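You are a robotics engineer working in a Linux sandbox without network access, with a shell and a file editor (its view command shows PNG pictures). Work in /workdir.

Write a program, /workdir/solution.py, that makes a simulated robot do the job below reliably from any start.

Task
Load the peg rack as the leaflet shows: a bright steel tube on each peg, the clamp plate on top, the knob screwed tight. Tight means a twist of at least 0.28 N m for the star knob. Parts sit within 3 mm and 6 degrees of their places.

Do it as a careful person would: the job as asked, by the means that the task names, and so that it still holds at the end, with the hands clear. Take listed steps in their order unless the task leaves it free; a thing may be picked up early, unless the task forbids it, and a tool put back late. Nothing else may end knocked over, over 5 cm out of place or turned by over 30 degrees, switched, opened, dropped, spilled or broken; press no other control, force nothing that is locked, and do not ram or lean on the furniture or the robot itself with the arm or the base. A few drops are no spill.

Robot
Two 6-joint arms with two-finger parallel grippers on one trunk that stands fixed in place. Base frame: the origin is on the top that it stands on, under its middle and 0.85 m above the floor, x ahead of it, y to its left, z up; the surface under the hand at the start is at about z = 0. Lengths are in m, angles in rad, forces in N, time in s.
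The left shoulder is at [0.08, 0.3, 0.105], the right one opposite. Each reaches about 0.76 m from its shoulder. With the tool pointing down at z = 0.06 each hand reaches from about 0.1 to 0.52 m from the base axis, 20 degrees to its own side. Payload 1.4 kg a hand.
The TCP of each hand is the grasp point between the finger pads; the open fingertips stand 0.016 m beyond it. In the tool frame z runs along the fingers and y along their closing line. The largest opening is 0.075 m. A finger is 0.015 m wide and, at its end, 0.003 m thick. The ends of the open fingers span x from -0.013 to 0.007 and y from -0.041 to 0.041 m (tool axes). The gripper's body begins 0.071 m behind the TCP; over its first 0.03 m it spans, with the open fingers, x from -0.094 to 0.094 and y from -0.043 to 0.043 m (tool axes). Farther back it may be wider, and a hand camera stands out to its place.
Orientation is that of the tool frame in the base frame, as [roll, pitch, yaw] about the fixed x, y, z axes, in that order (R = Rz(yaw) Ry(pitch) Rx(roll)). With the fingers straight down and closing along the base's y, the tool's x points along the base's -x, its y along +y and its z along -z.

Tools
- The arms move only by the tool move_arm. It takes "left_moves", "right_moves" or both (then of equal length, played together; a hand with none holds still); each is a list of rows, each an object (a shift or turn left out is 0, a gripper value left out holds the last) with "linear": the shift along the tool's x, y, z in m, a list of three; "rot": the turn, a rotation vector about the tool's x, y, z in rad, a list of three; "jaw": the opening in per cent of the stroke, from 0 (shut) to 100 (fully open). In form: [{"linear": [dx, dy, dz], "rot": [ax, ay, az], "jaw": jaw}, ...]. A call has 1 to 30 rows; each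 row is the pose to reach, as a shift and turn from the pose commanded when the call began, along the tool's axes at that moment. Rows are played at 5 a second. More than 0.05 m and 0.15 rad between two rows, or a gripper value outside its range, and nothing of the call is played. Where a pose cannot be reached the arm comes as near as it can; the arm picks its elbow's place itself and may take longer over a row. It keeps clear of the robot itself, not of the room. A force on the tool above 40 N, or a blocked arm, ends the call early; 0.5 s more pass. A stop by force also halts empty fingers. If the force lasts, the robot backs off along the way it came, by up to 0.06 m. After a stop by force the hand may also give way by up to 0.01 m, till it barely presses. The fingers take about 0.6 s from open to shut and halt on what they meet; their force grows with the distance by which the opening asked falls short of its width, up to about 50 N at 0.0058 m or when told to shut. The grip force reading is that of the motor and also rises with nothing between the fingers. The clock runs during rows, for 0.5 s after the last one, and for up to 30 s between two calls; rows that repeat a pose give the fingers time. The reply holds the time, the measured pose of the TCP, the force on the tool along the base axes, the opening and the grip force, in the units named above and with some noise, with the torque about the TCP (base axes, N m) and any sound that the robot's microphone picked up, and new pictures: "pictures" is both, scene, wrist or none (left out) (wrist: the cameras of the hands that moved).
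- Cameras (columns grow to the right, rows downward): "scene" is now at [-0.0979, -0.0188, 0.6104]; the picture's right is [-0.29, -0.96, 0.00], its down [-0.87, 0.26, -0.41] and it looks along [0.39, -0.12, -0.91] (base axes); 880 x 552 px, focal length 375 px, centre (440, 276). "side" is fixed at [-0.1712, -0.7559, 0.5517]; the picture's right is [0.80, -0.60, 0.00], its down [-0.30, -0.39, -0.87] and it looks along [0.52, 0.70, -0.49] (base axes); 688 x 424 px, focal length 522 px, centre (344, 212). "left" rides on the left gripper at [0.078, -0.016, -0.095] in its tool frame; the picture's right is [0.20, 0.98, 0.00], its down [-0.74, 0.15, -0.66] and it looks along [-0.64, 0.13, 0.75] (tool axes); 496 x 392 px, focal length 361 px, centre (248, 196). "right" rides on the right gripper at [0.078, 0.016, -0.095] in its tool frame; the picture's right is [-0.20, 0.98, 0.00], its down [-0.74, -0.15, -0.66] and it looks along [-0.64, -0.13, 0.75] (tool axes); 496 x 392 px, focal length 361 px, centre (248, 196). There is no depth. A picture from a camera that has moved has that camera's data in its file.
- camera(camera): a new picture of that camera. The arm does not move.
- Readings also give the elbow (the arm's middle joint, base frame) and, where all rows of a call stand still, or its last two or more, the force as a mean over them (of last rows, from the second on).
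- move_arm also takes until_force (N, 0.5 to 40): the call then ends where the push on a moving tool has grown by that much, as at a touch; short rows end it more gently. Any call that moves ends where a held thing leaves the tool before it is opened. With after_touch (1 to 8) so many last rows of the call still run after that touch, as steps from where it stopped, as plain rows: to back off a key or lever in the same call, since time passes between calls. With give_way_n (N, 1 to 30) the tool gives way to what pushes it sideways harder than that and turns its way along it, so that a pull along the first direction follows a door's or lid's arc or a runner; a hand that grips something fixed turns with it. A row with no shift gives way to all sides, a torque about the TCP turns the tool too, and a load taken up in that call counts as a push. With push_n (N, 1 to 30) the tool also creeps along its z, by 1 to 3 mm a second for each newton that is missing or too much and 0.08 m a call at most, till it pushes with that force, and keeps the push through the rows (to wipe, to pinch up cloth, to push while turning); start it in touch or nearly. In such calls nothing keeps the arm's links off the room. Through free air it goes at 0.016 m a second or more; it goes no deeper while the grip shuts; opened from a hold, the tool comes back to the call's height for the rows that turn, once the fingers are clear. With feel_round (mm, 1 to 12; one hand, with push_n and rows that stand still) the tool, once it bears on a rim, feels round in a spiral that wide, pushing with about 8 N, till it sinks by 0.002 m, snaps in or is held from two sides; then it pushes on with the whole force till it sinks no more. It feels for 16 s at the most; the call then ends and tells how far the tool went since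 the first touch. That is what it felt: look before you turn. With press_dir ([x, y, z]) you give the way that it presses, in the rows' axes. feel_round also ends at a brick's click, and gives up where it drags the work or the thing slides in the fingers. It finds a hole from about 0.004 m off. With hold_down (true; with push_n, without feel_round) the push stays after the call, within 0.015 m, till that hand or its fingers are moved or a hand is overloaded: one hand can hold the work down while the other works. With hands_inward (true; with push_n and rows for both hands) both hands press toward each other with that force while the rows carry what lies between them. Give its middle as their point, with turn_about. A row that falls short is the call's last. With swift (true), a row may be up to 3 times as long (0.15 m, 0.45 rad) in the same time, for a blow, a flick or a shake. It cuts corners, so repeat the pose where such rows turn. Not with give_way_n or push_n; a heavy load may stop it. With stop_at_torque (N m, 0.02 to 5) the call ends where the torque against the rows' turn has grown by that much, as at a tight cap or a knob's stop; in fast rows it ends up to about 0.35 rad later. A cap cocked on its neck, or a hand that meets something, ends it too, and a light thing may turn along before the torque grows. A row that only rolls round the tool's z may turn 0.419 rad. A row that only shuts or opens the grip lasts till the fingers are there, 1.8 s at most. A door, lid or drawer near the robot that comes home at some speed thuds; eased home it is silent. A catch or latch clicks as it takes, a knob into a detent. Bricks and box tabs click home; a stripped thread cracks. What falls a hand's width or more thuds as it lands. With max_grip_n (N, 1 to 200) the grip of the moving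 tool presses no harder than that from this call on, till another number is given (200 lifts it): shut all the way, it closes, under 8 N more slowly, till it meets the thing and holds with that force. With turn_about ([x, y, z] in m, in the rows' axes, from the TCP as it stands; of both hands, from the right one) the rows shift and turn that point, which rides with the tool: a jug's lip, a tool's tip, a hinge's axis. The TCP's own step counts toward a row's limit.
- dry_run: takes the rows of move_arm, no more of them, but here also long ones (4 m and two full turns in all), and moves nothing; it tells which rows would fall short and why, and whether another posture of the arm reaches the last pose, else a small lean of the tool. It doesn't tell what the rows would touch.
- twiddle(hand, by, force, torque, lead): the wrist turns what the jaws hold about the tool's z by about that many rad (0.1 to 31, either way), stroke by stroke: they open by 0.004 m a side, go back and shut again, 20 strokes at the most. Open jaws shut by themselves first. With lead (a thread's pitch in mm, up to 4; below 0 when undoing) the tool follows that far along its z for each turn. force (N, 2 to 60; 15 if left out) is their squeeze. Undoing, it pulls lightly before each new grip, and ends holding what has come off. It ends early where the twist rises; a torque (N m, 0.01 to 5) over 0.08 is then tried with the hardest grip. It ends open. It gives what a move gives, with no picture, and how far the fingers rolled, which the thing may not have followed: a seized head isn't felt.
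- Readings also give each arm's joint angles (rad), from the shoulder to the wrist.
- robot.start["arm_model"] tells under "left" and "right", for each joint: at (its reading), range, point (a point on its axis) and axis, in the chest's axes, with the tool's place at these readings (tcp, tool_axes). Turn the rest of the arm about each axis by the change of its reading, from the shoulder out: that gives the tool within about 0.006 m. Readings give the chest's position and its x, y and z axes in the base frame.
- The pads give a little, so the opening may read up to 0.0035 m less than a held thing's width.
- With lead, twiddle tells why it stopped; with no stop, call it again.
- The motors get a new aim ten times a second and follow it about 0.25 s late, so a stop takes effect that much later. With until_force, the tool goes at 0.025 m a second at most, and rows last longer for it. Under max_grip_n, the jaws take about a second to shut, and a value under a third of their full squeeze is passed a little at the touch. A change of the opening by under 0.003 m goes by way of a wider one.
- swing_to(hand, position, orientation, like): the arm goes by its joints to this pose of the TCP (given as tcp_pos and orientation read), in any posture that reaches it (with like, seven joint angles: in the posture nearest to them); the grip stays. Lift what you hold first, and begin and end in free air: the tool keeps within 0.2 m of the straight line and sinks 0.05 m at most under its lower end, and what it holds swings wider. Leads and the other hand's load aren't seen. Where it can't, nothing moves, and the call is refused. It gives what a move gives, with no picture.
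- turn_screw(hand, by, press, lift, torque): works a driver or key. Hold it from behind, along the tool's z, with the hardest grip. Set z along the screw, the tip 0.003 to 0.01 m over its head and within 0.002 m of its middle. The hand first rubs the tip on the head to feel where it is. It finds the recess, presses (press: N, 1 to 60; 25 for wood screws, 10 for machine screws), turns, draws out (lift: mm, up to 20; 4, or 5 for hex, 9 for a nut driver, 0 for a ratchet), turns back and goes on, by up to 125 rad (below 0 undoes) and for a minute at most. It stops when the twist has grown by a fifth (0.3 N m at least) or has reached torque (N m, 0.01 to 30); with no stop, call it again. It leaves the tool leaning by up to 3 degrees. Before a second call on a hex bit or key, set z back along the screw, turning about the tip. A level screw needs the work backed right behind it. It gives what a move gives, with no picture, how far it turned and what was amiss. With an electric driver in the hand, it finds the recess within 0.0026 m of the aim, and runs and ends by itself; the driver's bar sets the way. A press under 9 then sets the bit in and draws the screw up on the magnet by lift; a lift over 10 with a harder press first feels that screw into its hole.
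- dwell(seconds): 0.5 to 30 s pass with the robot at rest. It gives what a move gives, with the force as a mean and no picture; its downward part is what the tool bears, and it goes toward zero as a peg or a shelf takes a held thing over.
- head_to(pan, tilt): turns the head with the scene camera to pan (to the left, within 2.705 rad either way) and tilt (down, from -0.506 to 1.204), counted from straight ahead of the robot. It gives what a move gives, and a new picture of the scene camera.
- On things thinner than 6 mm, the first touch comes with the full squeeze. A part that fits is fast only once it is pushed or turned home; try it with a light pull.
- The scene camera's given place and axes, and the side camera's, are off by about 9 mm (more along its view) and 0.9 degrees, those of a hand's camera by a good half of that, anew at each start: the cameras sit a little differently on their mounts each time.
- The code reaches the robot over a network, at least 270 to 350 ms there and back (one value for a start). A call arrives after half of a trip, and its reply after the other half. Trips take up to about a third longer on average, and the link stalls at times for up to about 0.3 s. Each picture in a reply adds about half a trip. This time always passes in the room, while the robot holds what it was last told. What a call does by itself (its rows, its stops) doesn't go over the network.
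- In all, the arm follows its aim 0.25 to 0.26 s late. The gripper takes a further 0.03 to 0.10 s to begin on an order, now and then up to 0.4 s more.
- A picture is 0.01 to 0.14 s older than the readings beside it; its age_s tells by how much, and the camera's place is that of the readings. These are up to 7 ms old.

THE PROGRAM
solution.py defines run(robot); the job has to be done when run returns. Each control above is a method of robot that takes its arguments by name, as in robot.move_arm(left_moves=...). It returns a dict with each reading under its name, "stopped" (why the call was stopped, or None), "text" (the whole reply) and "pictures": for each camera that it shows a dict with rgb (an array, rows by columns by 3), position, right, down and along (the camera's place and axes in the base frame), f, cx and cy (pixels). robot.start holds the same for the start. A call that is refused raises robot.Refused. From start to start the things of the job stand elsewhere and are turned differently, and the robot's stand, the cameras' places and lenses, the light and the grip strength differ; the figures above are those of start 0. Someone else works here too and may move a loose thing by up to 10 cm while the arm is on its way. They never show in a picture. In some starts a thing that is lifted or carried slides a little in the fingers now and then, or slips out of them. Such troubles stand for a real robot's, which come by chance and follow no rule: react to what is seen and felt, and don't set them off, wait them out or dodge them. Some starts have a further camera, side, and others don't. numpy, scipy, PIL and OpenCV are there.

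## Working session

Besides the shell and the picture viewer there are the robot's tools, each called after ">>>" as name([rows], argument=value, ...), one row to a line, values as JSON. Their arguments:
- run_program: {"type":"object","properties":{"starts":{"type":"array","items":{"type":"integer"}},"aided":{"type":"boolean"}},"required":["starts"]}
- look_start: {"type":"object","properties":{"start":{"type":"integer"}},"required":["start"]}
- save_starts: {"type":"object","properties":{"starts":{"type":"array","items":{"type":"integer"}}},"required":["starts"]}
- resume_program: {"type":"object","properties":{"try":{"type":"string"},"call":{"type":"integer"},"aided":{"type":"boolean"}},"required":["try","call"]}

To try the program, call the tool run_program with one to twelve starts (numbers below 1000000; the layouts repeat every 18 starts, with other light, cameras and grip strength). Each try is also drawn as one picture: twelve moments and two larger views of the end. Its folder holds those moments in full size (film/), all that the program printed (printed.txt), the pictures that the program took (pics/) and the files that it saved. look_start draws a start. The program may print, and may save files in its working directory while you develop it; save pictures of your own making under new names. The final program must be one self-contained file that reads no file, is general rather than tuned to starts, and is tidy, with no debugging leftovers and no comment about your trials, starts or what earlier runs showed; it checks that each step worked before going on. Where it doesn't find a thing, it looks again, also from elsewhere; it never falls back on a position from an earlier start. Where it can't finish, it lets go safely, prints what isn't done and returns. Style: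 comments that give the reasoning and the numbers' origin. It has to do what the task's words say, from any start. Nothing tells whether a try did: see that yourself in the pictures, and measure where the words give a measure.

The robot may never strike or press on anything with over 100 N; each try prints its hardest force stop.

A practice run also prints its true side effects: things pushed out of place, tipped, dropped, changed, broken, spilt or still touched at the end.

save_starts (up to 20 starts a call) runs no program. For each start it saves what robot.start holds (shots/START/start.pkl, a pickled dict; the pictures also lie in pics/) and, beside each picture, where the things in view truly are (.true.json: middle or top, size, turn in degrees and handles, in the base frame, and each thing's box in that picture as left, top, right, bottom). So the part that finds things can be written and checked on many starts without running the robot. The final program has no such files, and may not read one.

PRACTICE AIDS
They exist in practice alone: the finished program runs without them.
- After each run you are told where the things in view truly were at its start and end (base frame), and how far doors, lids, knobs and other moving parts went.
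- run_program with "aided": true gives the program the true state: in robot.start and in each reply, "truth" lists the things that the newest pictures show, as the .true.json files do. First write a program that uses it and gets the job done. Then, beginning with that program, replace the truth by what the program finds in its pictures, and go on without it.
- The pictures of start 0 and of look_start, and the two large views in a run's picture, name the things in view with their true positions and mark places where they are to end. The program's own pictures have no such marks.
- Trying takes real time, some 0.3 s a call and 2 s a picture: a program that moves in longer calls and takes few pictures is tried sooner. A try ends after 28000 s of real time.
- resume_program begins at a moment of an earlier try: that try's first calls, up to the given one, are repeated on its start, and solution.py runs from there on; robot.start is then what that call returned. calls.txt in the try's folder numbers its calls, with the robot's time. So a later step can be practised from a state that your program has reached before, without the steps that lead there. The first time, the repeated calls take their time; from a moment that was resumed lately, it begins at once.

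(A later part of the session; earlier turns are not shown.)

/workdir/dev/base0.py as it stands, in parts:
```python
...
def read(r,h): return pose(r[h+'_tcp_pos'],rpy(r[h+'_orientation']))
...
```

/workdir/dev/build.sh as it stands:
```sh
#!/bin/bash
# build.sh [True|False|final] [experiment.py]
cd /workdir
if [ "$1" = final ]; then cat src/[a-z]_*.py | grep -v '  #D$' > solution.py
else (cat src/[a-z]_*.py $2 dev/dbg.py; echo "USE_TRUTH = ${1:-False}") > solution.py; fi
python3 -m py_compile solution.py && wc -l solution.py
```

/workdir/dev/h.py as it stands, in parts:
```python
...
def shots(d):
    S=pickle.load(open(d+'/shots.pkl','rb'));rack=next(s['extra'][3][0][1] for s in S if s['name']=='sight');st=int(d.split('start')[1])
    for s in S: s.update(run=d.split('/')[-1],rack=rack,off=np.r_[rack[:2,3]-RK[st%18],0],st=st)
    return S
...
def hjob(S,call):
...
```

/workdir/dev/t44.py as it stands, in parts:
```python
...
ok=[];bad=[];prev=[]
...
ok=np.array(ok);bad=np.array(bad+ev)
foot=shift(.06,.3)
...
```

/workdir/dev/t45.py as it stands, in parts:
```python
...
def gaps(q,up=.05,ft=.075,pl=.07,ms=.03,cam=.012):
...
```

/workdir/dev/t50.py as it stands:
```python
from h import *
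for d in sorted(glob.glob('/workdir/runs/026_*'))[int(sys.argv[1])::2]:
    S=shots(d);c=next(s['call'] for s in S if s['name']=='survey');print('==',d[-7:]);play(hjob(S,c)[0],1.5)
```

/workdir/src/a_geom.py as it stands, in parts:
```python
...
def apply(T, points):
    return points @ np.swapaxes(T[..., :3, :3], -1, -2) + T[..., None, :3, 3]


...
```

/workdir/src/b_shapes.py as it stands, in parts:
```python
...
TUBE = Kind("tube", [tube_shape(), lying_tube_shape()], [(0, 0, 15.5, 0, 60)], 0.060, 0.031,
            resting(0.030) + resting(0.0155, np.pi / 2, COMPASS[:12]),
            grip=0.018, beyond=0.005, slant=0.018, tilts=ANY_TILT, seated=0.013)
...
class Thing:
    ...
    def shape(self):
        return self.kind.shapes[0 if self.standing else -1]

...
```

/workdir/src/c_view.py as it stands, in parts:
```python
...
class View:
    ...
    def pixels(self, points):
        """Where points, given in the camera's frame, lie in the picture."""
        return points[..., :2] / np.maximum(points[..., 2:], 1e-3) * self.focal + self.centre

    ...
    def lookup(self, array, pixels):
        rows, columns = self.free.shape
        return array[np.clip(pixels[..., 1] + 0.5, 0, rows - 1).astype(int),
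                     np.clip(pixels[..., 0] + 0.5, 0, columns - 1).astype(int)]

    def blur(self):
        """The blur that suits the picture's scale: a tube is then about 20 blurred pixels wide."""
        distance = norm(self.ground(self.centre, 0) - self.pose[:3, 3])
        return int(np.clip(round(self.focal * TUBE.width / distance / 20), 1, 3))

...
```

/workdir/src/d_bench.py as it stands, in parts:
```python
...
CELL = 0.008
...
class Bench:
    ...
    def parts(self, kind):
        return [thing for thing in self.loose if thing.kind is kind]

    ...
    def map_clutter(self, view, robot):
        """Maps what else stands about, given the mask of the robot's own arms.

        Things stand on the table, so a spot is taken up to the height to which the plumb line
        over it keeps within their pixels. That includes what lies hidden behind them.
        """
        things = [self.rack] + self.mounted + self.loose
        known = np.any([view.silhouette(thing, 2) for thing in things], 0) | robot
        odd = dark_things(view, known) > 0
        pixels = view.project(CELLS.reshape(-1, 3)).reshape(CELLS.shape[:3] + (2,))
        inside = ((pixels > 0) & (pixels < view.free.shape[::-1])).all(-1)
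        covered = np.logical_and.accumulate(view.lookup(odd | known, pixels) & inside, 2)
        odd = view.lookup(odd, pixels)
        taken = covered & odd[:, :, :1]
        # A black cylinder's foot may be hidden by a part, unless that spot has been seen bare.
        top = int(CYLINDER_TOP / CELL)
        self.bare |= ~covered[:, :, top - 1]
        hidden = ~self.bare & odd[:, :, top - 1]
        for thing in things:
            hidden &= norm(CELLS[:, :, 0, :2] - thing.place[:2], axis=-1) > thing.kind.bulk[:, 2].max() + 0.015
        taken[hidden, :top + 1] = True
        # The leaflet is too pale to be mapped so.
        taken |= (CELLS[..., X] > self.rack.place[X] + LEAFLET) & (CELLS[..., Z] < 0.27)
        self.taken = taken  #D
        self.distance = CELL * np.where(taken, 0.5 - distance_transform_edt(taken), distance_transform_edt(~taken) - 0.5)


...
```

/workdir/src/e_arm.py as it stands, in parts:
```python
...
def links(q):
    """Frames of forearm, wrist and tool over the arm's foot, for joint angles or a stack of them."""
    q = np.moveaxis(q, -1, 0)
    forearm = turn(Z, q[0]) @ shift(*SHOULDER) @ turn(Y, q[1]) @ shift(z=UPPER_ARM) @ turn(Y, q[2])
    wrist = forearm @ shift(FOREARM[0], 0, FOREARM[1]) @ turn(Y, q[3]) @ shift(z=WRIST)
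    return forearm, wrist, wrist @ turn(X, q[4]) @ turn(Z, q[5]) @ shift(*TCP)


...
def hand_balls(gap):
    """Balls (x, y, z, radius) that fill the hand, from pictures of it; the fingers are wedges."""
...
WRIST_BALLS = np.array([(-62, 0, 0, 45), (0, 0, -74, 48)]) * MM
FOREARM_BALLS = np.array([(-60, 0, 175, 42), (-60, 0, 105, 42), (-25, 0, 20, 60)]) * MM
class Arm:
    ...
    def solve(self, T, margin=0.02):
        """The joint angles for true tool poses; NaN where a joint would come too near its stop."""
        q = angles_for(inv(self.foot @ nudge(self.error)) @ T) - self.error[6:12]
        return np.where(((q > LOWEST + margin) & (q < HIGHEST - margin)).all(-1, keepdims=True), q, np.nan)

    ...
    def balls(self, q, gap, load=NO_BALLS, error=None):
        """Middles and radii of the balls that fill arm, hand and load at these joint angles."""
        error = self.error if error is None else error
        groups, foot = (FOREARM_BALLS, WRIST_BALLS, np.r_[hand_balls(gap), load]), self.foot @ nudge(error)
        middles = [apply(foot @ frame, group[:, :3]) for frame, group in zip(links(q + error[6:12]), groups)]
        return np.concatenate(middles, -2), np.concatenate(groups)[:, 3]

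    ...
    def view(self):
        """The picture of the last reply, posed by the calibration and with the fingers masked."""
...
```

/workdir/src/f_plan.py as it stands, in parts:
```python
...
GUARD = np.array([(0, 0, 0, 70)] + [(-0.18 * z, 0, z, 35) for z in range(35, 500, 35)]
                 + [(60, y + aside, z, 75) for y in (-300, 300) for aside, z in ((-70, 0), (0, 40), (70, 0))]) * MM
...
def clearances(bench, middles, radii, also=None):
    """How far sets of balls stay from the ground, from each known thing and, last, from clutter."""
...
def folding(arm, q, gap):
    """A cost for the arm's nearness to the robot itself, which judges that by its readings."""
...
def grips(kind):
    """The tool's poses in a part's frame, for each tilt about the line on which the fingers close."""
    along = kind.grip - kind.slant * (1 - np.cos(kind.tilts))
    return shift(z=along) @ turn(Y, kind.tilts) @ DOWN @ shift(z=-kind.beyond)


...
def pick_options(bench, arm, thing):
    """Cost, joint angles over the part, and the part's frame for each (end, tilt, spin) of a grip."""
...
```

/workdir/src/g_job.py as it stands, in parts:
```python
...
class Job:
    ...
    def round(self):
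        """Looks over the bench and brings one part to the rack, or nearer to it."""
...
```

```bash
cd /workdir/dev; export OMP_NUM_THREADS=1 OPENBLAS_NUM_THREADS=1; cat t49.py; ls ../runs/026_*43/ | head -30; grep -E "PLAN|survey" ../runs/026_*start43/log.txt | cut -c1-220 | head -24
```

```text
from h import *
S=shots('/workdir/runs/026_start40');print([s['call'] for s in S if s['name']=='survey'])
j,v,s=hjob(S,int(sys.argv[1]));b=j.bench;print([(t.kind.name[:4],t.place.round(3)) for t in b.loose],s['off'])
cyl=np.array([(.135,-.053),(.186,-.106),(.237,-.051),(.185,0),(.234,.054),(.288,.108)])+b.rack.place[:2];cyl=np.c_[cyl,cyl[:,0]*0]
t=min(b.parts(TUBE),key=lambda t:norm(t.place-[.4,-.08,.03]))
def true_gap(arm,q):
    M,R=arm.balls(q,.043);out=norm(M[:,None,:2]-cyl[:,:2],axis=-1)-.02;up=M[:,None,2]-.118
    return (np.hypot(np.maximum(out,0),np.maximum(up,0))+np.minimum(np.maximum(out,up),0)-R[:,None]).min()
for arm in j.arms:
    c,q,fr=pick_options(b,arm,t);c=c[0]
    for k in np.argsort(c,axis=None)[:7]:
        i,sp=np.unravel_index(k,c.shape);T=fr[0,sp]@grips(TUBE)[i];qq=arm.solve(T)
        print(arm.hand,round(np.degrees(TUBE.tilts[i])),sp*10,round(c[i,sp],2),qq.round(2),'map',clearances(b,*arm.balls(qq,.043))[-1].round(4),'true',round(true_gap(arm,qq),4))
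H=b.taken.sum(2)*CELL;im=cv2.resize(cv2.applyColorMap((H*1500).clip(0,255).astype(np.uint8),cv2.COLORMAP_JET),None,fx=12,fy=12,interpolation=0)
P=lambda p:(int(((p[1]+.96)/CELL+.5)*12),int((p[0]/CELL+.5)*12))
for c in cyl:cv2.circle(im,P(c),30,(255,255,255),1)
cv2.circle(im,P(t.place),23,(0,255,0),1);c=P(t.place);cv2.imwrite('/tmp/m.png',im[c[1]-150:c[1]+400,c[0]-350:c[0]+350][::-1,::-1])
calls.txt
d004_survey.jpg
d007_sight.jpg
d009_sight.jpg
d010_sight.jpg
d011_again.jpg
d012_again.jpg
d017_sight.jpg
d019_sight.jpg
d025_sight.jpg
d027_survey.jpg
d030_again.jpg
d031_again.jpg
d036_sight.jpg
d038_sight.jpg
d046_sight.jpg
d048_survey.jpg
d050_sight.jpg
d051_sight.jpg
d053_sight.jpg
d054_again.jpg
d055_again.jpg
d060_sight.jpg
d062_sight.jpg
d070_sight.jpg
d072_survey.jpg
d075_again.jpg
d078_survey.jpg
d081_again.jpg
d082_again.jpg
  4    16 survey [('st', array([ 0.187, -0.335,  0.016]), 1.06), ('cl', array([ 0.232, -0.154,  0.032]), 0.97), ('tu', array([0.11, 0.09, 0.03]), 0.78), ('tu', array([ 0.115, -0.107,  0.03 ]), 0.74), ('tu', array([0.315,
 10    64 PLAN tube right [0.11 0.09 0.03] [-0.  0.  1.] -> True [0.191 0.043 0.052] [0. 0. 1.] (0.27, 0.25, 0.0, 0) [1.4  0.46 1.32 1.31 0.07 1.67] [1.15 0.35 1.45 1.29 0.07 1.62]
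 27   111 survey [('tuL!', array([0.121, 0.153, 0.017]), 1.28), ('st', array([ 0.187, -0.335,  0.016]), 1.05), ('cl', array([ 0.231, -0.154,  0.032]), 0.97), ('tu', array([ 0.115, -0.107,  0.03 ]), 0.77), ('tu', array([0
 27   111 PLAN tube right [ 0.115 -0.107  0.03 ] [-0. -0.  1.] -> True [ 0.233 -0.033  0.052] [0. 0. 1.] (0.29, 0.25, 0.0, 0) [ 1.49 -0.11  2.    1.21  0.07 -0.5 ] [ 1.13  0.32  1.48  1.29  0.07 -0.5 ]
 48   169 survey [('tuL!', array([0.121, 0.153, 0.017]), 1.28), ('st', array([ 0.187, -0.335,  0.016]), 1.06), ('cl', array([ 0.231, -0.154,  0.032]), 0.97), ('tu', array([0.315, 0.374, 0.03 ]), 0.69), ('tuL', array([0.3
 53   197 PLAN tube left [0.278 0.311 0.042] [-0.  0.  1.] -> True [0.234 0.067 0.052] [0. 0. 1.] (0.3, 0.25, 0.0, 0) [ 0.29 -0.27  2.1   1.25  0.01 -1.34] [-0.84  0.03  1.83  1.2   0.01 -1.41]
 72   250 survey [('tuL!', array([0.121, 0.153, 0.017]), 1.28), ('st', array([ 0.187, -0.335,  0.016]), 1.05), ('cl', array([ 0.231, -0.154,  0.032]), 0.97), ('tu', array([0.315, 0.374, 0.03 ]), 0.75), ('tuL', array([0.3
 72   250 PLAN tube left [0.315 0.374 0.03 ] [-0.  0.  1.] -> True [ 0.19  -0.007  0.052] [0. 0. 1.] (0.71, 0.62, 0.0, 0) [0.26 0.03 1.88 1.17 0.01 0.37] [-1.37  0.22  1.6   1.23  0.01  1.19]
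 78   273 survey [('tuL!', array([0.121, 0.153, 0.017]), 1.28), ('st', array([ 0.187, -0.335,  0.016]), 1.05), ('cl', array([ 0.231, -0.154,  0.033]), 0.97), ('tuL', array([0.365, 0.155, 0.015]), 0.92), ('tu', array([0.3
 78   273 PLAN tube left [0.381 0.333 0.03 ] [0. 0. 1.] -> True [ 0.19  -0.007  0.052] [0. 0. 1.] (0.62, 0.46, 0.05, 0) [ 0.23  0.22  1.67  1.19  0.01 -0.72] [-1.37  0.22  1.6   1.23  0.01  1.19]
102   343 survey [('tuL!', array([0.121, 0.153, 0.017]), 1.28), ('st', array([ 0.187, -0.335,  0.016]), 1.06), ('cl', array([ 0.231, -0.154,  0.033]), 0.98), ('tuL', array([0.365, 0.155, 0.015]), 0.93)]
102   343 PLAN tube left [0.121 0.153 0.017] [1.  0.2 0. ] -> False [0.234 0.157 0.042] [0. 0. 1.] (3.3, 1.34, 0.26, -59) [-2.3  -0.1   2.34  1.15 -0.45  0.46] [-1.42 -0.39  2.4   1.09 -1.02 -1.7 ]
115   390 survey [('tuL!', array([0.123, 0.155, 0.017]), 1.28), ('st', array([ 0.187, -0.335,  0.016]), 1.06), ('cl', array([ 0.231, -0.154,  0.033]), 0.98), ('tuL', array([0.365, 0.155, 0.015]), 0.93)]
115   390 PLAN tube left [0.123 0.155 0.017] [1.  0.2 0. ] -> False [0.234 0.157 0.042] [0. 0. 1.] (5.08, 3.1, 0.28, -59) [-2.3  -0.11  2.36  1.15 -0.45  0.46] [-1.42 -0.39  2.4   1.09 -1.02 -1.7 ]
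128   441 survey [('tuL!', array([0.123, 0.155, 0.017]), 1.28), ('st', array([ 0.187, -0.335,  0.016]), 1.06), ('cl', array([ 0.231, -0.154,  0.033]), 0.98), ('tuL', array([0.365, 0.155, 0.015]), 0.93)]
128   441 PLAN tube right [0.123 0.155 0.017] [1.  0.2 0. ] -> False [ 0.354 -0.243  0.016] [0. 1. 0.] (5.75, 1.08, 0.39, -90) [ 1.58  0.76  0.95  1.38  0.08 -1.81] [ 0.39  0.15  1.92  1.04  0.06 -1.25]
139   484 survey [('tuL!', array([0.12 , 0.155, 0.017]), 1.28), ('st', array([ 0.187, -0.335,  0.016]), 1.05), ('cl', array([ 0.231, -0.154,  0.033]), 0.98), ('tuL', array([0.365, 0.155, 0.015]), 0.9)]
139   484 PLAN tube left [0.12  0.155 0.017] [ 1.   0.2 -0. ] -> False [0.234 0.177 0.028] [0.5 0.9 0. ] (5.76, 0.99, 0.43, -90) [-1.64 -0.49  2.37  1.15  0.01  1.25] [-0.44 -0.32  2.28  1.1   0.01 -1.56]
156   548 survey [('tuL!', array([0.234, 0.177, 0.028]), 1), ('st', array([ 0.187, -0.335,  0.016]), 1.06), ('cl', array([ 0.231, -0.154,  0.034]), 0.97), ('tuL', array([0.365, 0.155, 0.015]), 0.9)]
156   548 PLAN tube left [0.234 0.177 0.028] [0.5 0.9 0. ] -> False [0.234 0.157 0.042] [0. 0. 1.] (3.03, 1.02, 0.29, -59) [ 0.1   0.    2.23  1.17  0.44 -0.94] [-1.42 -0.39  2.4   1.09 -1.02 -1.7 ]
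172   601 survey [('tu!', array([0.234, 0.157, 0.042]), 1), ('st', array([ 0.187, -0.335,  0.016]), 1.06), ('cl', array([ 0.23 , -0.154,  0.034]), 0.98), ('tuL', array([0.365, 0.155, 0.015]), 0.89)]
172   601 PLAN tube left [0.234 0.157 0.042] [0. 0. 1.] -> True [0.277 0.042 0.052] [0. 0. 1.] (0.45, 0.28, 0.14, 0) [-0.53 -0.33  2.12  1.27  0.01 -1.82] [-0.79  0.11  1.74  1.2   0.01 -1.89]
191   654 survey [('st', array([ 0.187, -0.335,  0.016]), 1.06), ('cl', array([ 0.23 , -0.154,  0.034]), 0.98), ('tuL', array([0.365, 0.155, 0.015]), 0.93)]
194   665 PLAN tube left [0.363 0.157 0.015] [1. 0. 0.] -> False [0.234 0.177 0.028] [0.5 0.9 0. ] (6.02, 0.9, 0.43, -90) [-0.4   0.3   1.68  1.09  0.02 -0.51] [-0.44 -0.33  2.28  1.1   0.02 -1.56]
```

```bash
cd /workdir/dev; export OMP_NUM_THREADS=1 OPENBLAS_NUM_THREADS=1; cat > t52.py <<'E'
from h import *
d=glob.glob('/workdir/runs/026_*start%s'%sys.argv[1])[0]
S=shots(d);c=next(s['call'] for s in S if s['name']=='survey');j,v,s=hjob(S,c);b=j.bench
H=b.taken.sum(2)*CELL;k=6;im=cv2.resize(cv2.applyColorMap((H*1500).clip(0,255).astype(np.uint8),cv2.COLORMAP_JET),None,fx=k,fy=k,interpolation=0)
P=lambda p:(int(((p[1]+.96)/CELL+.5)*k),int((p[0]/CELL+.5)*k))
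for t in b.loose+[b.rack]:cv2.circle(im,P(t.place),int(t.kind.bulk[:,2].max()/CELL*k),(0,255,0),1)
im=im[:, int(.36/CELL*k):int(1.56/CELL*k)][::-1,::-1]
pic=np.clip(v.image[...,::-1],0,255).astype(np.uint8)
out=np.zeros((im.shape[0]+552,max(im.shape[1],880),3),np.uint8);out[:552,:880]=pic;out[552:,:im.shape[1]]=im
cv2.imwrite('/tmp/m.png',out)
E
rm -f /tmp/m.png; python3 t52.py 43
```

```text
(no output)
```

View /tmp/m.png

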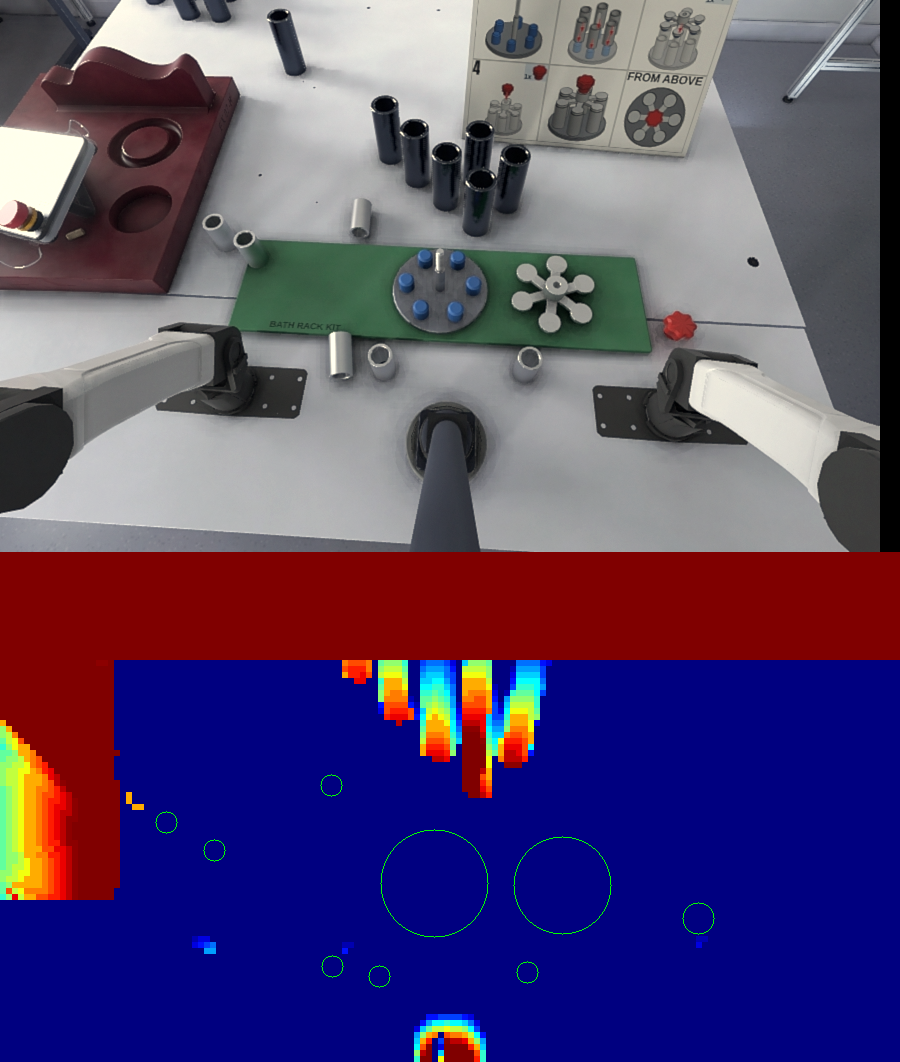

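```bash
cd /workdir; export OMP_NUM_THREADS=1 OPENBLAS_NUM_THREADS=1; python3 - <<'E'
p='src/d_bench.py';s=open(p).read()
old="""        hidden = ~self.bare & odd[:, :, top - 1]
"""
new="""        reddish = cv2.blur(view.image[..., 0] - view.image[..., 1], (5, 5)) > 12
        hidden = ~self.bare & odd[:, :, top - 1] & ~view.lookup(reddish, pixels[:, :, top - 1])
"""
assert old in s;open(p,'w').write(s.replace(old,new))
E
dev/build.sh False; cd dev; (python3 t50.py 0 > /tmp/a0 2>&1 & python3 t50.py 1 > /tmp/a1 2>&1; wait); cat /tmp/a0 /tmp/a1 | cut -c1-170
```

```text
2027 solution.py
== start37
  tube l [0.139 0.09  0.015] [ 1. -0.  0.] SPARE [0.27 0.01 0.04] [0. 0. 1.] (3.46, 0.92, 0.26, -59) 8.5
  star r [ 0.133 -0.396  0.019] [-0.3  0.9  0.4] SPARE [0.23 0.01 0.03] [-0.9 -0.5  0. ] (17.64, 13.23, 0.21, 90) 17.9
  star l [0.228 0.007 0.034] [-0.9 -0.5  0. ] SPARE [0.31 0.01 0.03] [0. 0. 1.] (2.96, 0.75, 0.25, -50) 7.4
== start39
  tube l [0.2   0.321 0.015] [-0.3  1.  -0. ] SPARE [0.28 0.1  0.04] [0. 0. 1.] (2.83, 0.9, 0.26, -59) 11.6
  tube l [0.145 0.179 0.016] [ 1.  -0.1  0. ] SPARE [0.28 0.1  0.04] [0. 0. 1.] (3.49, 0.96, 0.26, -59) 6.2
== start43
  tube l [0.365 0.154 0.015] [ 1.   0.1 -0. ] SPARE [0.25 0.18 0.03] [0.5 0.9 0. ] (5.24, 0.7, 0.39, -90) 20.5
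  tube l [0.254 0.177 0.028] [0.5 0.9 0. ] SPARE [0.35 0.1  0.03] [0. 0. 1.] (2.92, 1.16, 0.14, -50) 14.0
  tube l [0.123 0.153 0.015] [1.  0.2 0. ] SPARE [0.23 0.18 0.03] [0.9 0.5 0. ] (7.12, 2.44, 0.39, -90) 8.4
  tube l [0.234 0.177 0.028] [0.9 0.5 0. ] SPARE [0.23 0.16 0.04] [0. 0. 1.] (3.09, 0.9, 0.26, -59) 6.8
== start46
  tube r [ 0.397 -0.145  0.016] [-1.   0.1 -0. ] SPARE [ 0.28 -0.27  0.03] [-0.9  0.5  0. ] (4.96, 0.58, 0.39, 90) 13.5
  tube r [ 0.277 -0.268  0.028] [-0.9  0.5  0. ] SPARE [ 0.28 -0.21  0.04] [0. 0. 1.] (2.77, 0.9, 0.26, -59) 10.5
  tube r [ 0.408 -0.316  0.017] [ 1. -0.  0.] SPARE [ 0.28 -0.27  0.03] [-0.9  0.5  0. ] (5.77, 1.11, 0.39, 90) 6.0
  tube r [ 0.277 -0.268  0.028] [-0.9  0.5  0. ] SPARE [ 0.28 -0.21  0.04] [0. 0. 1.] (3.05, 0.9, 0.26, -59) 4.2
  star r [ 0.295 -0.77   0.019] [ 0.6 -0.7  0.4] SPARE [ 0.24 -0.57  0.03] [-0.9 -0.5  0. ] (5.26, 0.85, 0.21, -90) 13.3
  star r [ 0.237 -0.568  0.034] [-0.9 -0.5  0. ] SPARE [ 0.24 -0.57  0.03] [0. 0. 1.] (2.95, 0.73, 0.25, -50) 4.7
== start49
  tube l [0.305 0.23  0.029] [-0.  0.  1.] -> (1.71, 0.52, 1.05, 9) 0.8
  tube l [0.156 0.016 0.016] [1. 0. 0.] SPARE [0.28 0.01 0.04] [0. 0. 1.] (3.69, 1.2, 0.26, -59) 7.8
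== start52
  tube l [0.164 0.09  0.015] [ 1. -0.  0.] SPARE [0.29 0.13 0.03] [1. 0. 0.] (5.49, 0.65, 0.39, -90) 7.6
  tube r [0.286 0.133 0.028] [1. 0. 0.] SPARE [0.29 0.11 0.04] [0. 0. 1.] (3.25, 0.92, 0.14, -50) 6.0
== start38
  tube l [0.237 0.237 0.03 ] [-0.  0.  1.] SPARE [0.21 0.01 0.04] [0. 0. 1.] (1.93, 0.34, 0.09, 40) 19.1
  tube l [0.343 0.019 0.016] [ 1. -0.  0.] SPARE [0.21 0.03 0.03] [-0.9  0.5  0. ] (5.71, 0.64, 0.39, 90) 10.0
  tube r [0.214 0.027 0.028] [-0.9  0.5  0. ] SPARE [0.25 0.05 0.04] [0. 0. 1.] (3.47, 0.89, 0.26, -59) 7.6
== start40
  tube l [ 0.399 -0.079  0.029] [ 0. -0.  1.] SPARE [0.28 0.04 0.04] [0. 0. 1.] (2.72, 0.86, 0.09, 40) 12.2
  tube l [0.149 0.034 0.015] [1.  0.1 0. ] SPARE [0.28 0.04 0.04] [0. 0. 1.] (3.62, 0.94, 0.26, -59) 6.5
  star r [ 0.166 -0.41   0.022] [ 0.9 -0.3 -0. ] SPARE [0.24 0.04 0.03] [0.5 0.8 0.4] (5.71, 1.39, 0.24, -70) 20.4
  star l [0.238 0.038 0.031] [0.5 0.8 0.4] SPARE [0.24 0.04 0.03] [0. 0. 1.] (2.83, 0.67, 0.25, -50) 8.4
== start45
  tube r [ 0.393 -0.401  0.03 ] [0. 0. 1.] -> (2.09, 1.67, 0.35, -9) 0.5
  tube r [ 0.339 -0.083  0.016] [-0.1  1.  -0. ] SPARE [ 0.28 -0.22  0.04] [0. 0. 1.] (3.26, 1.11, 0.26, -59) 4.4
  star r [ 0.287 -0.781  0.022] [ 0.1 -1.  -0. ] SPARE [ 0.24 -0.58  0.03] [0.9 0.  0.4] (5.84, 1.32, 0.29, -110) 12.6
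  star r [ 0.237 -0.579  0.031] [0.9 0.  0.4] SPARE [ 0.24 -0.58  0.03] [0. 0. 1.] (2.94, 0.73, 0.25, -50) 6.1
== start47
  tube l [0.139 0.225 0.03 ] [-0. -0.  1.] -> (1.67, 1.48, 0.1, 0) 0.9
  tube l [0.294 0.341 0.016] [-0.1  1.   0. ] SPARE [0.27 0.12 0.04] [0. 0. 1.] (2.96, 0.88, 0.26, -59) 12.8
  tube l [0.163 0.313 0.015] [-0.7  0.7  0. ] SPARE [0.27 0.14 0.03] [0. 1. 0.] (7.24, 2.39, 0.39, 90) 8.0
  tube l [0.271 0.136 0.028] [0. 1. 0.] SPARE [0.27 0.12 0.04] [0. 0. 1.] (3.23, 0.89, 0.26, -59) 5.3
== start50
  tube l [0.117 0.183 0.03 ] [-0.  0.  1.] -> (3.11, 2.26, 0.78, -18) 11.3
  tube l [0.255 0.449 0.016] [0. 1. 0.] SPARE [ 0.2  -0.12  0.04] [0. 0. 1.] (3.64, 0.9, 0.49, -59) 5.7
== start53
  tube l [0.14  0.111 0.016] [ 1. -0.  0.] SPARE [0.27 0.12 0.04] [0. 0. 1.] (3.23, 1.16, 0.26, -59) 12.5
  tube l [0.251 0.328 0.015] [0. 1. 0.] SPARE [0.27 0.12 0.04] [0. 0. 1.] (3.6, 1.24, 0.26, -59) 5.3
NO PLAN [ 0.311 -0.327  0.016] [0. 0. 1.]
```

```bash
cd /workdir/dev; export OMP_NUM_THREADS=1 OPENBLAS_NUM_THREADS=1; python3 t51.py 38 | tail -n +3; grep PLAN ../runs/026_start38/log.txt | cut -c1-200 | head -7; grep PLAN ../runs/026_start50/log.txt | cut -c1-200 | head -7; rm -f /tmp/m.png; python3 t52.py 38
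```

```text
tube left pick [0.25, 0.34, 0.25, 0.25, 0.25, 0.64] place [0.04, 0.09, 0.5, 1.55, 1.38, 0.36]
tube right pick [0.25, 1.01, 0.25, 0.25, 0.31, 0.67] place [0.0, 0.0, 0.0, 0.0, 0.25, 0.0]
   [ 0.163 -0.017  0.042] (0.27, 0.25, 0.0, 0)
tube left pick [0.34, 0.25, 0.25, 0.25, 0.64] place [0.09, 0.5, 1.55, 1.38, 0.47]
tube right pick [1.01, 0.25, 0.25, 0.31, 0.67] place [0.0, 0.0, 0.0, 0.25, 0.0]
   [0.251 0.021 0.042] (0.29, 0.25, 0.0, 0)
tube left pick [0.34, 0.25, 0.25, 0.64] place [0.5, 1.55, 1.38, 0.47]
tube right pick [1.01, 0.25, 0.31, 0.67] place [0.14, 0.0, 0.25, 0.0]
   [0.115 0.053 0.03 ] (0.31, 0.26, 0.0, 0)
tube left pick [0.34, 0.25, 0.64] place [0.5, 1.55, 1.38]
tube right pick [1.01, 0.31, 0.67] place [0.14, 0.0, 0.44]
   [0.312 0.161 0.03 ] (0.89, 0.26, 0.5, -18)
tube left pick [0.34, 0.64] place [inf, 1.38]
tube right pick [0.48, 0.67] place [0.0, 0.44]
   [0.237 0.237 0.03 ] (12.4, 10.87, 1.38, -18)
tube left pick [0.64] place [inf]
tube right pick [0.67] place [0.05]
none
 11    67 PLAN tube right [ 0.163 -0.017  0.042] [-0.  0.  1.] -> True [ 0.214 -0.083  0.052] [0. 0. 1.] (0.27, 0.25, 0.0, 0) [ 1.34  0.11  1.73  1.29 -0.01 -1.67] [ 1.09  0.01  1.86  1.27 -0.02 -1.58
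 34   132 PLAN tube right [0.251 0.021 0.042] [-0.  0.  1.] -> True [ 0.171 -0.108  0.052] [0. 0. 1.] (0.31, 0.26, 0.0, 0) [ 1.12  0.37  1.4   1.36 -0.01 -1.88] [ 1.19 -0.21  2.06  1.29 -0.02 -1.82]
 59   199 PLAN tube right [0.115 0.053 0.03 ] [-0.  0.  1.] -> True [ 0.258 -0.108  0.052] [0. 0. 1.] (0.31, 0.25, 0.0, 0) [ 1.26  0.33  1.5   1.3  -0.02  1.56] [ 0.68  0.2   1.66  1.29 -0.02  0.45]
 89   310 PLAN tube left [0.312 0.161 0.03 ] [-0.  0.  1.] -> True [ 0.171 -0.158  0.052] [0. 0. 1.] (0.89, 0.26, 0.5, -18) [-0.48 -0.11  2.02  0.88  0.02  0.03] [-1.3   0.76  0.8   1.32  0.21  0.76]
109   372 PLAN tube left [0.237 0.237 0.03 ] [-0.  0.  1.] -> False [0.214 0.007 0.042] [0. 0. 1.] (1.94, 0.34, 0.11, 40) [-1.07  0.18  2.09  1.34 -0.51  0.72] [-1.47  0.49  1.57  1.37 -0.64  1.05]
130   449 PLAN tube right [0.214 0.007 0.042] [0. 0. 1.] -> True [ 0.215 -0.183  0.052] [0. 0. 1.] (0.3, 0.25, 0.0, 0) [ 0.95  0.25  1.57  1.31 -0.01  1.78] [ 0.42 -0.32  2.14  1.32 -0.01  1.77]
153   528 PLAN tube left [0.347 0.014 0.016] [1. 0. 0.] -> False [0.214 0.027 0.028] [-0.9  0.5  0. ] (5.7, 0.7, 0.39, 90) [-0.7   0.7   1.09  1.33 -0.   -0.71] [-0.97  0.33  1.64  1.15 -0.   -0.45]
 10    65 PLAN tube left [0.353 0.221 0.03 ] [-0.  0.  1.] -> True [0.259 0.104 0.052] [0. 0. 1.] (0.27, 0.25, 0.0, 0) [-0.16  0.15  1.76  1.24 -0.02 -1.72] [-0.64  0.06  1.82  1.27 -0.02 -1.69]
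 28   116 PLAN tube left [0.289 0.327 0.042] [-0.  0.  1.] -> True [0.173 0.102 0.052] [0. 0. 1.] (0.29, 0.25, 0.0, 0) [-0.12 -0.11  1.96  1.28 -0.03  1.47] [-1.22 -0.11  1.97  1.27 -0.03  1.39]
 47   173 PLAN tube left [0.16  0.415 0.029] [-0.  0.  1.] -> True [0.174 0.053 0.052] [0. 0. 1.] (0.33, 0.25, 0.0, 0) [ 0.5  -0.38  2.21  1.31 -0.03  1.04] [-1.26  0.13  1.73  1.27 -0.03  1.  ]
 68   235 PLAN tube left [0.15  0.193 0.042] [-0. -0.  1.] -> True [0.218 0.028 0.052] [0. 0. 1.] (0.35, 0.28, 0.0, 0) [-0.66 -0.35  2.14  1.35 -0.03 -0.82] [-0.99  0.36  1.44  1.34 -0.02 -0.47]
 92   305 PLAN tube left [0.117 0.183 0.028] [ 0. -0.  1.] -> True [0.216 0.128 0.052] [0. 0. 1.] (0.69, 0.54, 0.1, 0) [-0.85 -0.4   2.22  1.32 -0.02 -0.84] [-0.66 -0.13  1.99  1.28 -0.02 -1.71]
115   378 PLAN tube left [0.257 0.448 0.016] [0. 1. 0.] -> False [0.217 0.218 0.042] [0. 0. 1.] (3.13, 0.87, 0.39, -59) [-0.12 -0.12  2.38  0.94 -0.57  1.45] [-1.21 -0.32  2.39  1.29 -1.04 -1.85]
132   431 PLAN tube left [0.217 0.218 0.042] [0. 0. 1.] -> True [0.261 0.054 0.052] [0. 0. 1.] (0.56, 0.25, 0.26, 0) [-0.64 -0.17  2.02  1.3  -0.03  0.59] [-0.95  0.38  1.42  1.34 -0.03  0.43]
```

View /tmp/m.png

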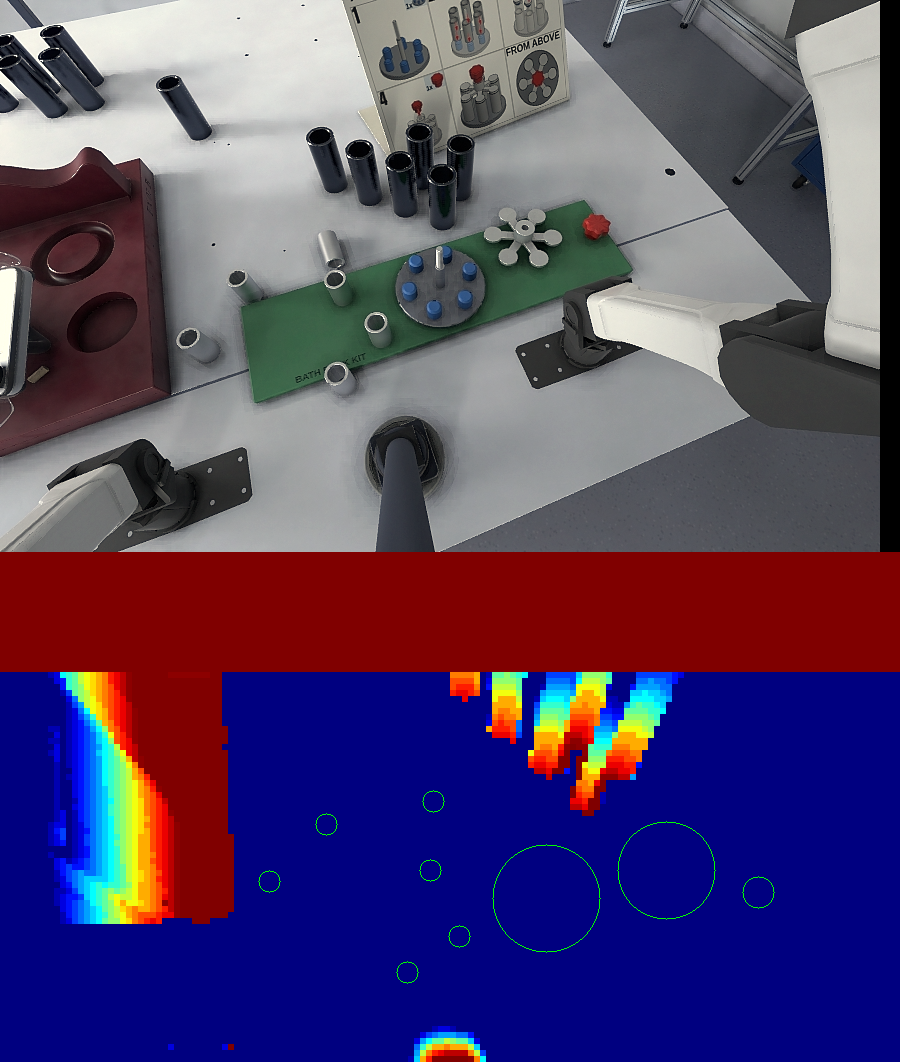

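```bash
cd /workdir/dev; export OMP_NUM_THREADS=1 OPENBLAS_NUM_THREADS=1; cat t45.py; cat > t53.py <<'E'
from h import *
d=glob.glob('/workdir/runs/026_*start50')[0]
S=shots(d);c=next(s['call'] for s in S if s['name']=='survey');j,v,s=hjob(S,c);b=j.bench
t=min(b.parts(TUBE),key=lambda t:norm(t.place-[.117,.183,.03]));b.loose=[t];arm=j.arms[0]
c,q,fr=pick_options(b,arm,t)
print(np.degrees(TUBE.tilts).round()[:7],c[0].min(1)[:7].round(2))
for sp in range(0,36,2):
    T=fr[0,sp]@grips(TUBE)[0];qq=arm.solve(T)
    if np.isnan(qq).any():continue
    M,R=arm.balls(qq,.043,error=np.zeros(18));g=norm(M[:,None]-GUARD[:,:3],axis=-1)-GUARD[:,3]-R[:,None];i,k=np.unravel_index(g.argmin(),g.shape)
    print(sp,c[0,0,sp].round(2),qq.round(2),folding(arm,qq,.043).round(2),g.min().round(4),i,(M[i]*1000).round(),R[i],GUARD[k],clearances(b,*arm.balls(qq,.043)).round(3))
E
python3 t53.py
```

```text
exec(open('dev/t44.py').read().split("G=dict")[0])
def gaps(q,up=.05,ft=.075,pl=.07,ms=.03,cam=.012):
    groups=FOREARM_BALLS,WRIST_BALLS,hand_balls(.05)
    L=links(q);M=np.concatenate([apply(foot@f,g[:,:3]) for f,g in zip(L,groups)],-2);R=np.concatenate(groups)[:,3].copy();R[-4:]-=cam
    sh=(foot@turn(Z,q[:,0])@shift(*SHOULDER))[:,None,:3,3];el=(foot@L[0])[:,None,:3,3];t=np.linspace(0,1,7)[:,None]
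    own=np.concatenate([sh*(1-t)+el*t,np.broadcast_to([(.06,.3,.04),(.06,.23,0),(.06,.37,0)],(len(q),3,3))],1)
    g1=(norm(M[:,5:,None]-own[:,None],axis=-1)-R[5:,None]-np.array([up]*7+[ft,pl,pl])).min((1,2))
    mast=np.linspace([0,0,0],[-.09,0,.5],15)
    g2=(norm(M[:,:,None]-mast,axis=-1)-R[:,None]-np.array([.07]+[ms]*14)).min((1,2))
    return np.minimum(g1,g2)
for kw in dict(),dict(up=.055),dict(up=.055,pl=.075,ms=.035),dict(cam=0),dict(cam=.02):
    o,b=gaps(ok,**kw),gaps(bad,**kw);print(kw,[(round((b<t).mean(),2),round((o<t).mean(),3)) for t in(-.01,-.005,0,.005,.01,.02)],(b[-6:]*1000).round())
[  0.  -9.   9. -18.  18. -30.  30.] [3.21 2.72 2.73 2.26 1.22 3.76 3.08]
0 3.68 [-0.86 -0.44  2.46  1.13 -0.   -0.86] 3.43 -0.0076 7 [112. 206.  39.] 0.0015 [0.06  0.23  0.    0.075] [0.025 0.019 0.049 0.006 0.104]
2 5.18 [-0.8  -0.51  2.49  1.16  0.   -1.15] 4.92 -0.0119 7 [104. 203.  39.] 0.0015 [0.06  0.23  0.    0.075] [0.025 0.02  0.05  0.006 0.081]
4 5.7 [-0.78 -0.58  2.52  1.2   0.   -1.47] 5.4 -0.0132 7 [ 98. 197.  39.] 0.0015 [0.06  0.23  0.    0.075] [0.025 0.014 0.051 0.006 0.07 ]
6 inf [-0.79 -0.65  2.55  1.24  0.   -1.83] 5.43 -0.0133 5 [100. 200.  39.] 0.0015 [0.06  0.23  0.    0.075] [ 0.025 -0.005  0.05   0.006  0.07 ]
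18 4.41 [-1.46 -0.62  2.54  1.22 -0.    1.68] 3.76 -0.0086 30 [104. 207.  48.] 0.0025 [0.06  0.23  0.    0.075] [0.025 0.005 0.054 0.006 0.078]
20 5.38 [-1.46 -0.55  2.51  1.18 -0.    1.34] 5.1 -0.0124 27 [103. 203.  39.] 0.0015 [0.06  0.23  0.    0.075] [0.025 0.017 0.051 0.006 0.069]
22 5.7 [-1.42 -0.48  2.47  1.14 -0.    1.03] 5.44 -0.0133 27 [ 97. 197.  39.] 0.0015 [0.06  0.23  0.    0.075] [0.025 0.022 0.051 0.006 0.068]
24 5.89 [-1.35 -0.42  2.44  1.12 -0.    0.74] 5.39 -0.0132 29 [ 99. 199.  39.] 0.0015 [0.06  0.23  0.    0.075] [0.025 0.006 0.05  0.006 0.076]
26 inf [-1.27 -0.38  2.42  1.1  -0.    0.47] 4.95 -0.012 29 [ 95. 192.  39.] 0.0015 [0.06  0.23  0.    0.075] [ 0.025 -0.015  0.046  0.006  0.076]
28 inf [-1.19 -0.36  2.41  1.09 -0.    0.21] 5.26 -0.0078 29 [ 93. 184.  39.] 0.0015 [0.06  0.23  0.    0.075] [ 0.025 -0.015  0.042  0.006  0.087]
30 inf [-1.1  -0.36  2.4   1.09 -0.   -0.05] 4.81 -0.0016 29 [ 94. 176.  39.] 0.0015 [0.06  0.23  0.    0.075] [ 0.025 -0.015  0.04   0.006  0.109]
32 inf [-1.01 -0.37  2.41  1.1  -0.   -0.32] 3.58 0.0055 29 [ 98. 169.  39.] 0.0015 [0.06  0.23  0.    0.075] [ 0.025 -0.015  0.043  0.006  0.116]
34 inf [-0.93 -0.4   2.43  1.11 -0.   -0.58] 1.42 -0.0014 7 [120. 206.  39.] 0.0015 [0.06  0.23  0.    0.075] [ 0.025 -0.01   0.039  0.006  0.113]
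```

```bash
cd /workdir; export OMP_NUM_THREADS=1 OPENBLAS_NUM_THREADS=1; cat dev/t44.py | head -30; cat > dev/t54.py <<'E'
exec(open('dev/t45.py').read().split("for kw in")[0])
def pts(q):
    groups=FOREARM_BALLS,WRIST_BALLS,hand_balls(.05);L=links(q);M=np.concatenate([apply(foot@f,g[:,:3]) for f,g in zip(L,groups)],-2);R=np.concatenate(groups)[:,3].copy();R[-4:]-=.012;return M,R
o0,b0=gaps(ok,up=.055,pl=-1,ms=.035),gaps(bad,up=.055,pl=-1,ms=.035)
print(len(ok),len(bad),(b0>0).sum())
def box(q,h):
    M,R=pts(q);d=np.maximum(abs(M-[.06,.3,0])-[.036,.1,h],0);return (norm(d,axis=-1)-R)[:,5:].min(1)
for h in (0.005,.02):
    print('bad',np.sort(box(bad[b0>0],h)*1000).round());print('ok',np.sort(box(ok[o0>0],h)*1000).round()[:40])
E
python3 dev/t54.py
```

```text
import pickle,re,sys,glob
sys.path.insert(0,'/workdir')
from solution import *
np.set_printoptions(linewidth=200,suppress=True)
D=pickle.load(open('runs/021_start3/dry.pkl','rb'))
ok=[];bad=[];prev=[]
for p,t in D:
    m=re.search(r"\(row (\d+): the arm would meet",t)
    if m: k=int(m.group(1))-1; bad.append(p[k]); prev.append(p[k-1]); ok+=list(p[8:max(k,8)])
    elif 'every row' in t: ok+=list(p[14::2])
ev=pickle.load(open('/tmp/ev.pkl','rb'))
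ok=np.array(ok);bad=np.array(bad+ev)
foot=shift(.06,.3)
G=dict(elbow=[2],fore=[0,1],wrist=[3,4],tips=list(range(5,17))+list(range(27,39)),roots=list(range(17,27))+list(range(39,49)),rail=list(range(49,58)),motor=[58,59,60],cam=[61,62,63,64])
def feats(q):
    groups=FOREARM_BALLS,WRIST_BALLS,hand_balls(.05)
    M=np.concatenate([apply(foot@f,g[:,:3]) for f,g in zip(links(q),groups)],-2);R=np.concatenate(groups)[:,3]
    def seg(a,b):
        a,b=np.array(a,float),np.array(b,float)
        d=b-a; t=np.clip(((M-a)*d).sum(-1,keepdims=True)/(d*d).sum(-1,keepdims=True),0,1); return norm(M-a-t*d,axis=-1)-R
    sh=(foot@turn(Z,q[:,0])@shift(*SHOULDER)); el=sh@turn(Y,q[:,1])@shift(z=UPPER_ARM)
    B=dict(mast=seg([0,0,.0],[-.09,0,.5]),plate=norm(np.maximum(abs(M-[.06,.3,0])-[.036,.1,.01],0),axis=-1)-R,base=seg([0,0,-.1],[0,0,.02]),foot=seg([.06,.3,0],[.06,.3,.06]),sh=seg(sh[:,None,:3,3],sh[:,None,:3,3]+1e-4),up=seg(sh[:,None,:3,3],el[:,None,:3,3]))
    names=[(b,g) for b in B for g in G if b=='mast' or g not in('elbow','fore') and (b in('base','plate') or g!='wrist')]
    return names,np.array([B[b][:,G[g]].min(1) for b,g in names]).T
N,Fo=feats(ok);_,Fb=feats(bad)
print(len(ok),len(bad))
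left=np.ones(len(bad),bool);okl=np.ones(len(ok),bool)
while left.any():
    best=max(((left&(Fb[:,k]<=t)).sum()/(10+(okl&(Fo[:,k]<=t)).sum()),k,t) for k in range(len(N)) for t in Fb[left,k])
    _,k,t=best;print(N[k],round(t*1000),'bad',(left&(Fb[:,k]<=t)).sum(),'ok lost',(okl&(Fo[:,k]<=t)).sum(),'ev',np.nonzero((left&(Fb[:,k]<=t))[-len(ev):])[0]);left&=Fb[:,k]>t;okl&=Fo[:,k]>t
5992 157 30
bad [ 13.  19.  25.  29.  30.  32.  32.  35.  40.  41.  42.  46.  49.  49.  49.  53.  80.  92.  98. 101. 144. 157. 162. 173. 183. 184. 186. 193. 243. 323.]
ok [11. 17. 18. 23. 26. 27. 28. 28. 28. 29. 30. 31. 33. 33. 33. 35. 35. 36. 36. 37. 37. 37. 37. 38. 38. 39. 39. 39. 39. 40. 40. 41. 41. 41. 41. 41. 41. 42. 42. 42.]
bad [  2.   8.  12.  18.  18.  20.  21.  21.  25.  31.  34.  34.  35.  36.  37.  39.  71.  77.  93.  94. 134. 152. 156. 161. 171. 175. 178. 187. 231. 318.]
ok [ 9. 13. 14. 14. 15. 19. 19. 20. 20. 21. 22. 23. 23. 23. 24. 25. 25. 26. 26. 26. 26. 27. 27. 28. 28. 28. 28. 28. 29. 30. 31. 31. 31. 32. 32. 32. 33. 33. 34. 34.]
```

```bash
cd /workdir; ls runs | sed 's/_.*//' | sort | uniq -c | tail -8 | tr '\n' ' '; echo; cat runs/02[2-6]_*/log.txt | grep SETBACK | sed 's/.*SETBACK //; s/left\|right/X/' | cut -c1-70 | sort | uniq -c | sort -rn; cat dev/slips.py; python3 dev/slips.py '02[2-6]' | cut -c1-200; cat runs/02[2-6]_*/log.txt | grep seated | sed 's/.*seated//; s/[][]//g' | awk '{print $3}' | sort -n | awk '{a[NR]=$1}END{print NR,a[1],a[int(NR*.05)],a[int(NR/2)],a[int(NR*.95)],a[NR-2],a[NR-1],a[NR]}'
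```

```text
      1 017       1 018       3 019       6 020       1 021       3 023      12 024      12 026 
     28 no hand can bring the tube to the rack
     23 the tube is not where it was seen
      9 the fingers missed the star knob
      8 the X arm was stopped: it does not follow its rows
      7 no hand can turn the star knob
      7 no hand can bring the star knob to the rack
      5 the star knob cannot be gripped as it lies
      5 the X hand is held up
      4 the fingers are held up on their way round the tube
      3 the tube is not as it was seen
      3 the tube does not go on
      3 the X camera does not make out both rack and tube
      3 the X arm was stopped: stopped in row 1 (left hand): the held thing le
      2 the star knob does not rest as it seemed to
      1 the tube does not stay where it is
      1 the tube does not rest as it seemed to
      1 the star knob does not stay where it is
      1 the fingers are held up on their way round the star knob
      1 the fingers are held up on their way round the clamp plate
      1 the X camera does not make out both rack and star knob
      1 the X arm was stopped: stopped in row 9 (right hand): the held thing l
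      1 the X arm was stopped: stopped in row 9 (left hand): the held thing le
      1 the X arm was stopped: stopped in row 2 (left hand): the force on the 
      1 the X arm was stopped: stopped in row 18 (right hand): the held thing 
      1 the X arm was stopped: stopped in row 11 (right hand): the held thing 
      1 the X arm was stopped: stopped in row 10 (right hand): the held thing 
      1 the X arm was stopped: stopped in row 1 (right hand): the held thing l
import pickle,glob,numpy as np,sys
RK=[(.275,-.03),(.275,-.13),(.225,-.13),(.275,-.03),(.275,-.08),(.275,-.03),(.275,.17),(.225,.02),(.275,-.03),(.275,-.43),(.275,-.43),(.275,-.03),(.275,-.13),(.275,-.13),(.225,.07),(.275,-.08),(.275,-.03),(.275,-.03)]
for d in sorted(glob.glob('runs/'+sys.argv[1]+'_*')):
    try:T=pickle.load(open(d+'/trail.pkl','rb'))
    except IOError: continue
    rk=np.array(RK[int(d.split('start')[1])%18]);before=None
    for i,(n,kw,r) in enumerate(T):
        if 'left the tool' in str(r.get('stopped')):
            h='left' if 'left_moves' in kw else 'right';p=np.array(r[h+'_tcp_pos'])
            g=max(k for k in range(i) if T[k][1].get(h+'_moves') and T[k][1][h+'_moves'][0].get('jaw')==0)
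            b=[t for t in next((T[k][2]['truth'] for k in range(g,-1,-1) if T[k][0]=='head_to' and T[k][2].get('truth')),[])]
            a=next((T[k][2]['truth'] for k in range(i,len(T)) if T[k][0]=='head_to' and T[k][2].get('truth')),[])
            new=[(t['name'][-4:],(np.array(t['centre'])-[*rk,0]).round(3).tolist(),t['tilt']) for t in a if not any(np.linalg.norm(np.array(t['centre'])-u['centre'])<.004 for u in b) and t['name'][-4:] in('tube','late','knob')]
            print(d[5:],i+1,'dt %.1f'%(r['time_s']-T[g][2]['time_s']),'calls',i-g,'way %.2f'%np.linalg.norm(p-T[g][2][h+'_tcp_pos']),(p-[*rk,0]).round(3),new,'thud' in r['text'])
023_start0 44 dt 3.0 calls 2 way 0.04 [0.073 0.166 0.103] [] False
024_start21 64 dt 5.0 calls 2 way 0.15 [-0.021  0.09   0.161] [('tube', [-0.128, 0.125, 0.016], 90)] False
024_start21 102 dt 21.8 calls 5 way 0.26 [-0.002  0.143  0.101] [('tube', [0.023, 0.135, 0.042], 0)] False
024_start21 193 dt 5.0 calls 2 way 0.12 [-0.038  0.164  0.072] [('tube', [-0.074, 0.221, 0.028], 91)] False
026_start37 145 dt 3.0 calls 2 way 0.03 [-0.009  0.147  0.104] [('tube', [0.0, 0.135, 0.042], 180)] False
026_start39 166 dt 10.0 calls 3 way 0.23 [-0.005  0.141  0.097] [('tube', [0.013, 0.177, 0.042], 180)] False
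026_start46 19 dt 4.9 calls 2 way 0.11 [ 0.003 -0.043  0.147] [('tube', [0.01, -0.104, 0.042], 0)] False
026_start46 160 dt 4.5 calls 2 way 0.16 [0.043 0.076 0.166] [('tube', [-0.006, 0.165, 0.042], 0)] False
026_start46 196 dt 6.1 calls 2 way 0.16 [0.009 0.214 0.07 ] [('tube', [0.048, 0.196, 0.028], 90)] False
189 -4.4 -0.9 0.3 1.3 1.8 2.1 2.5
```

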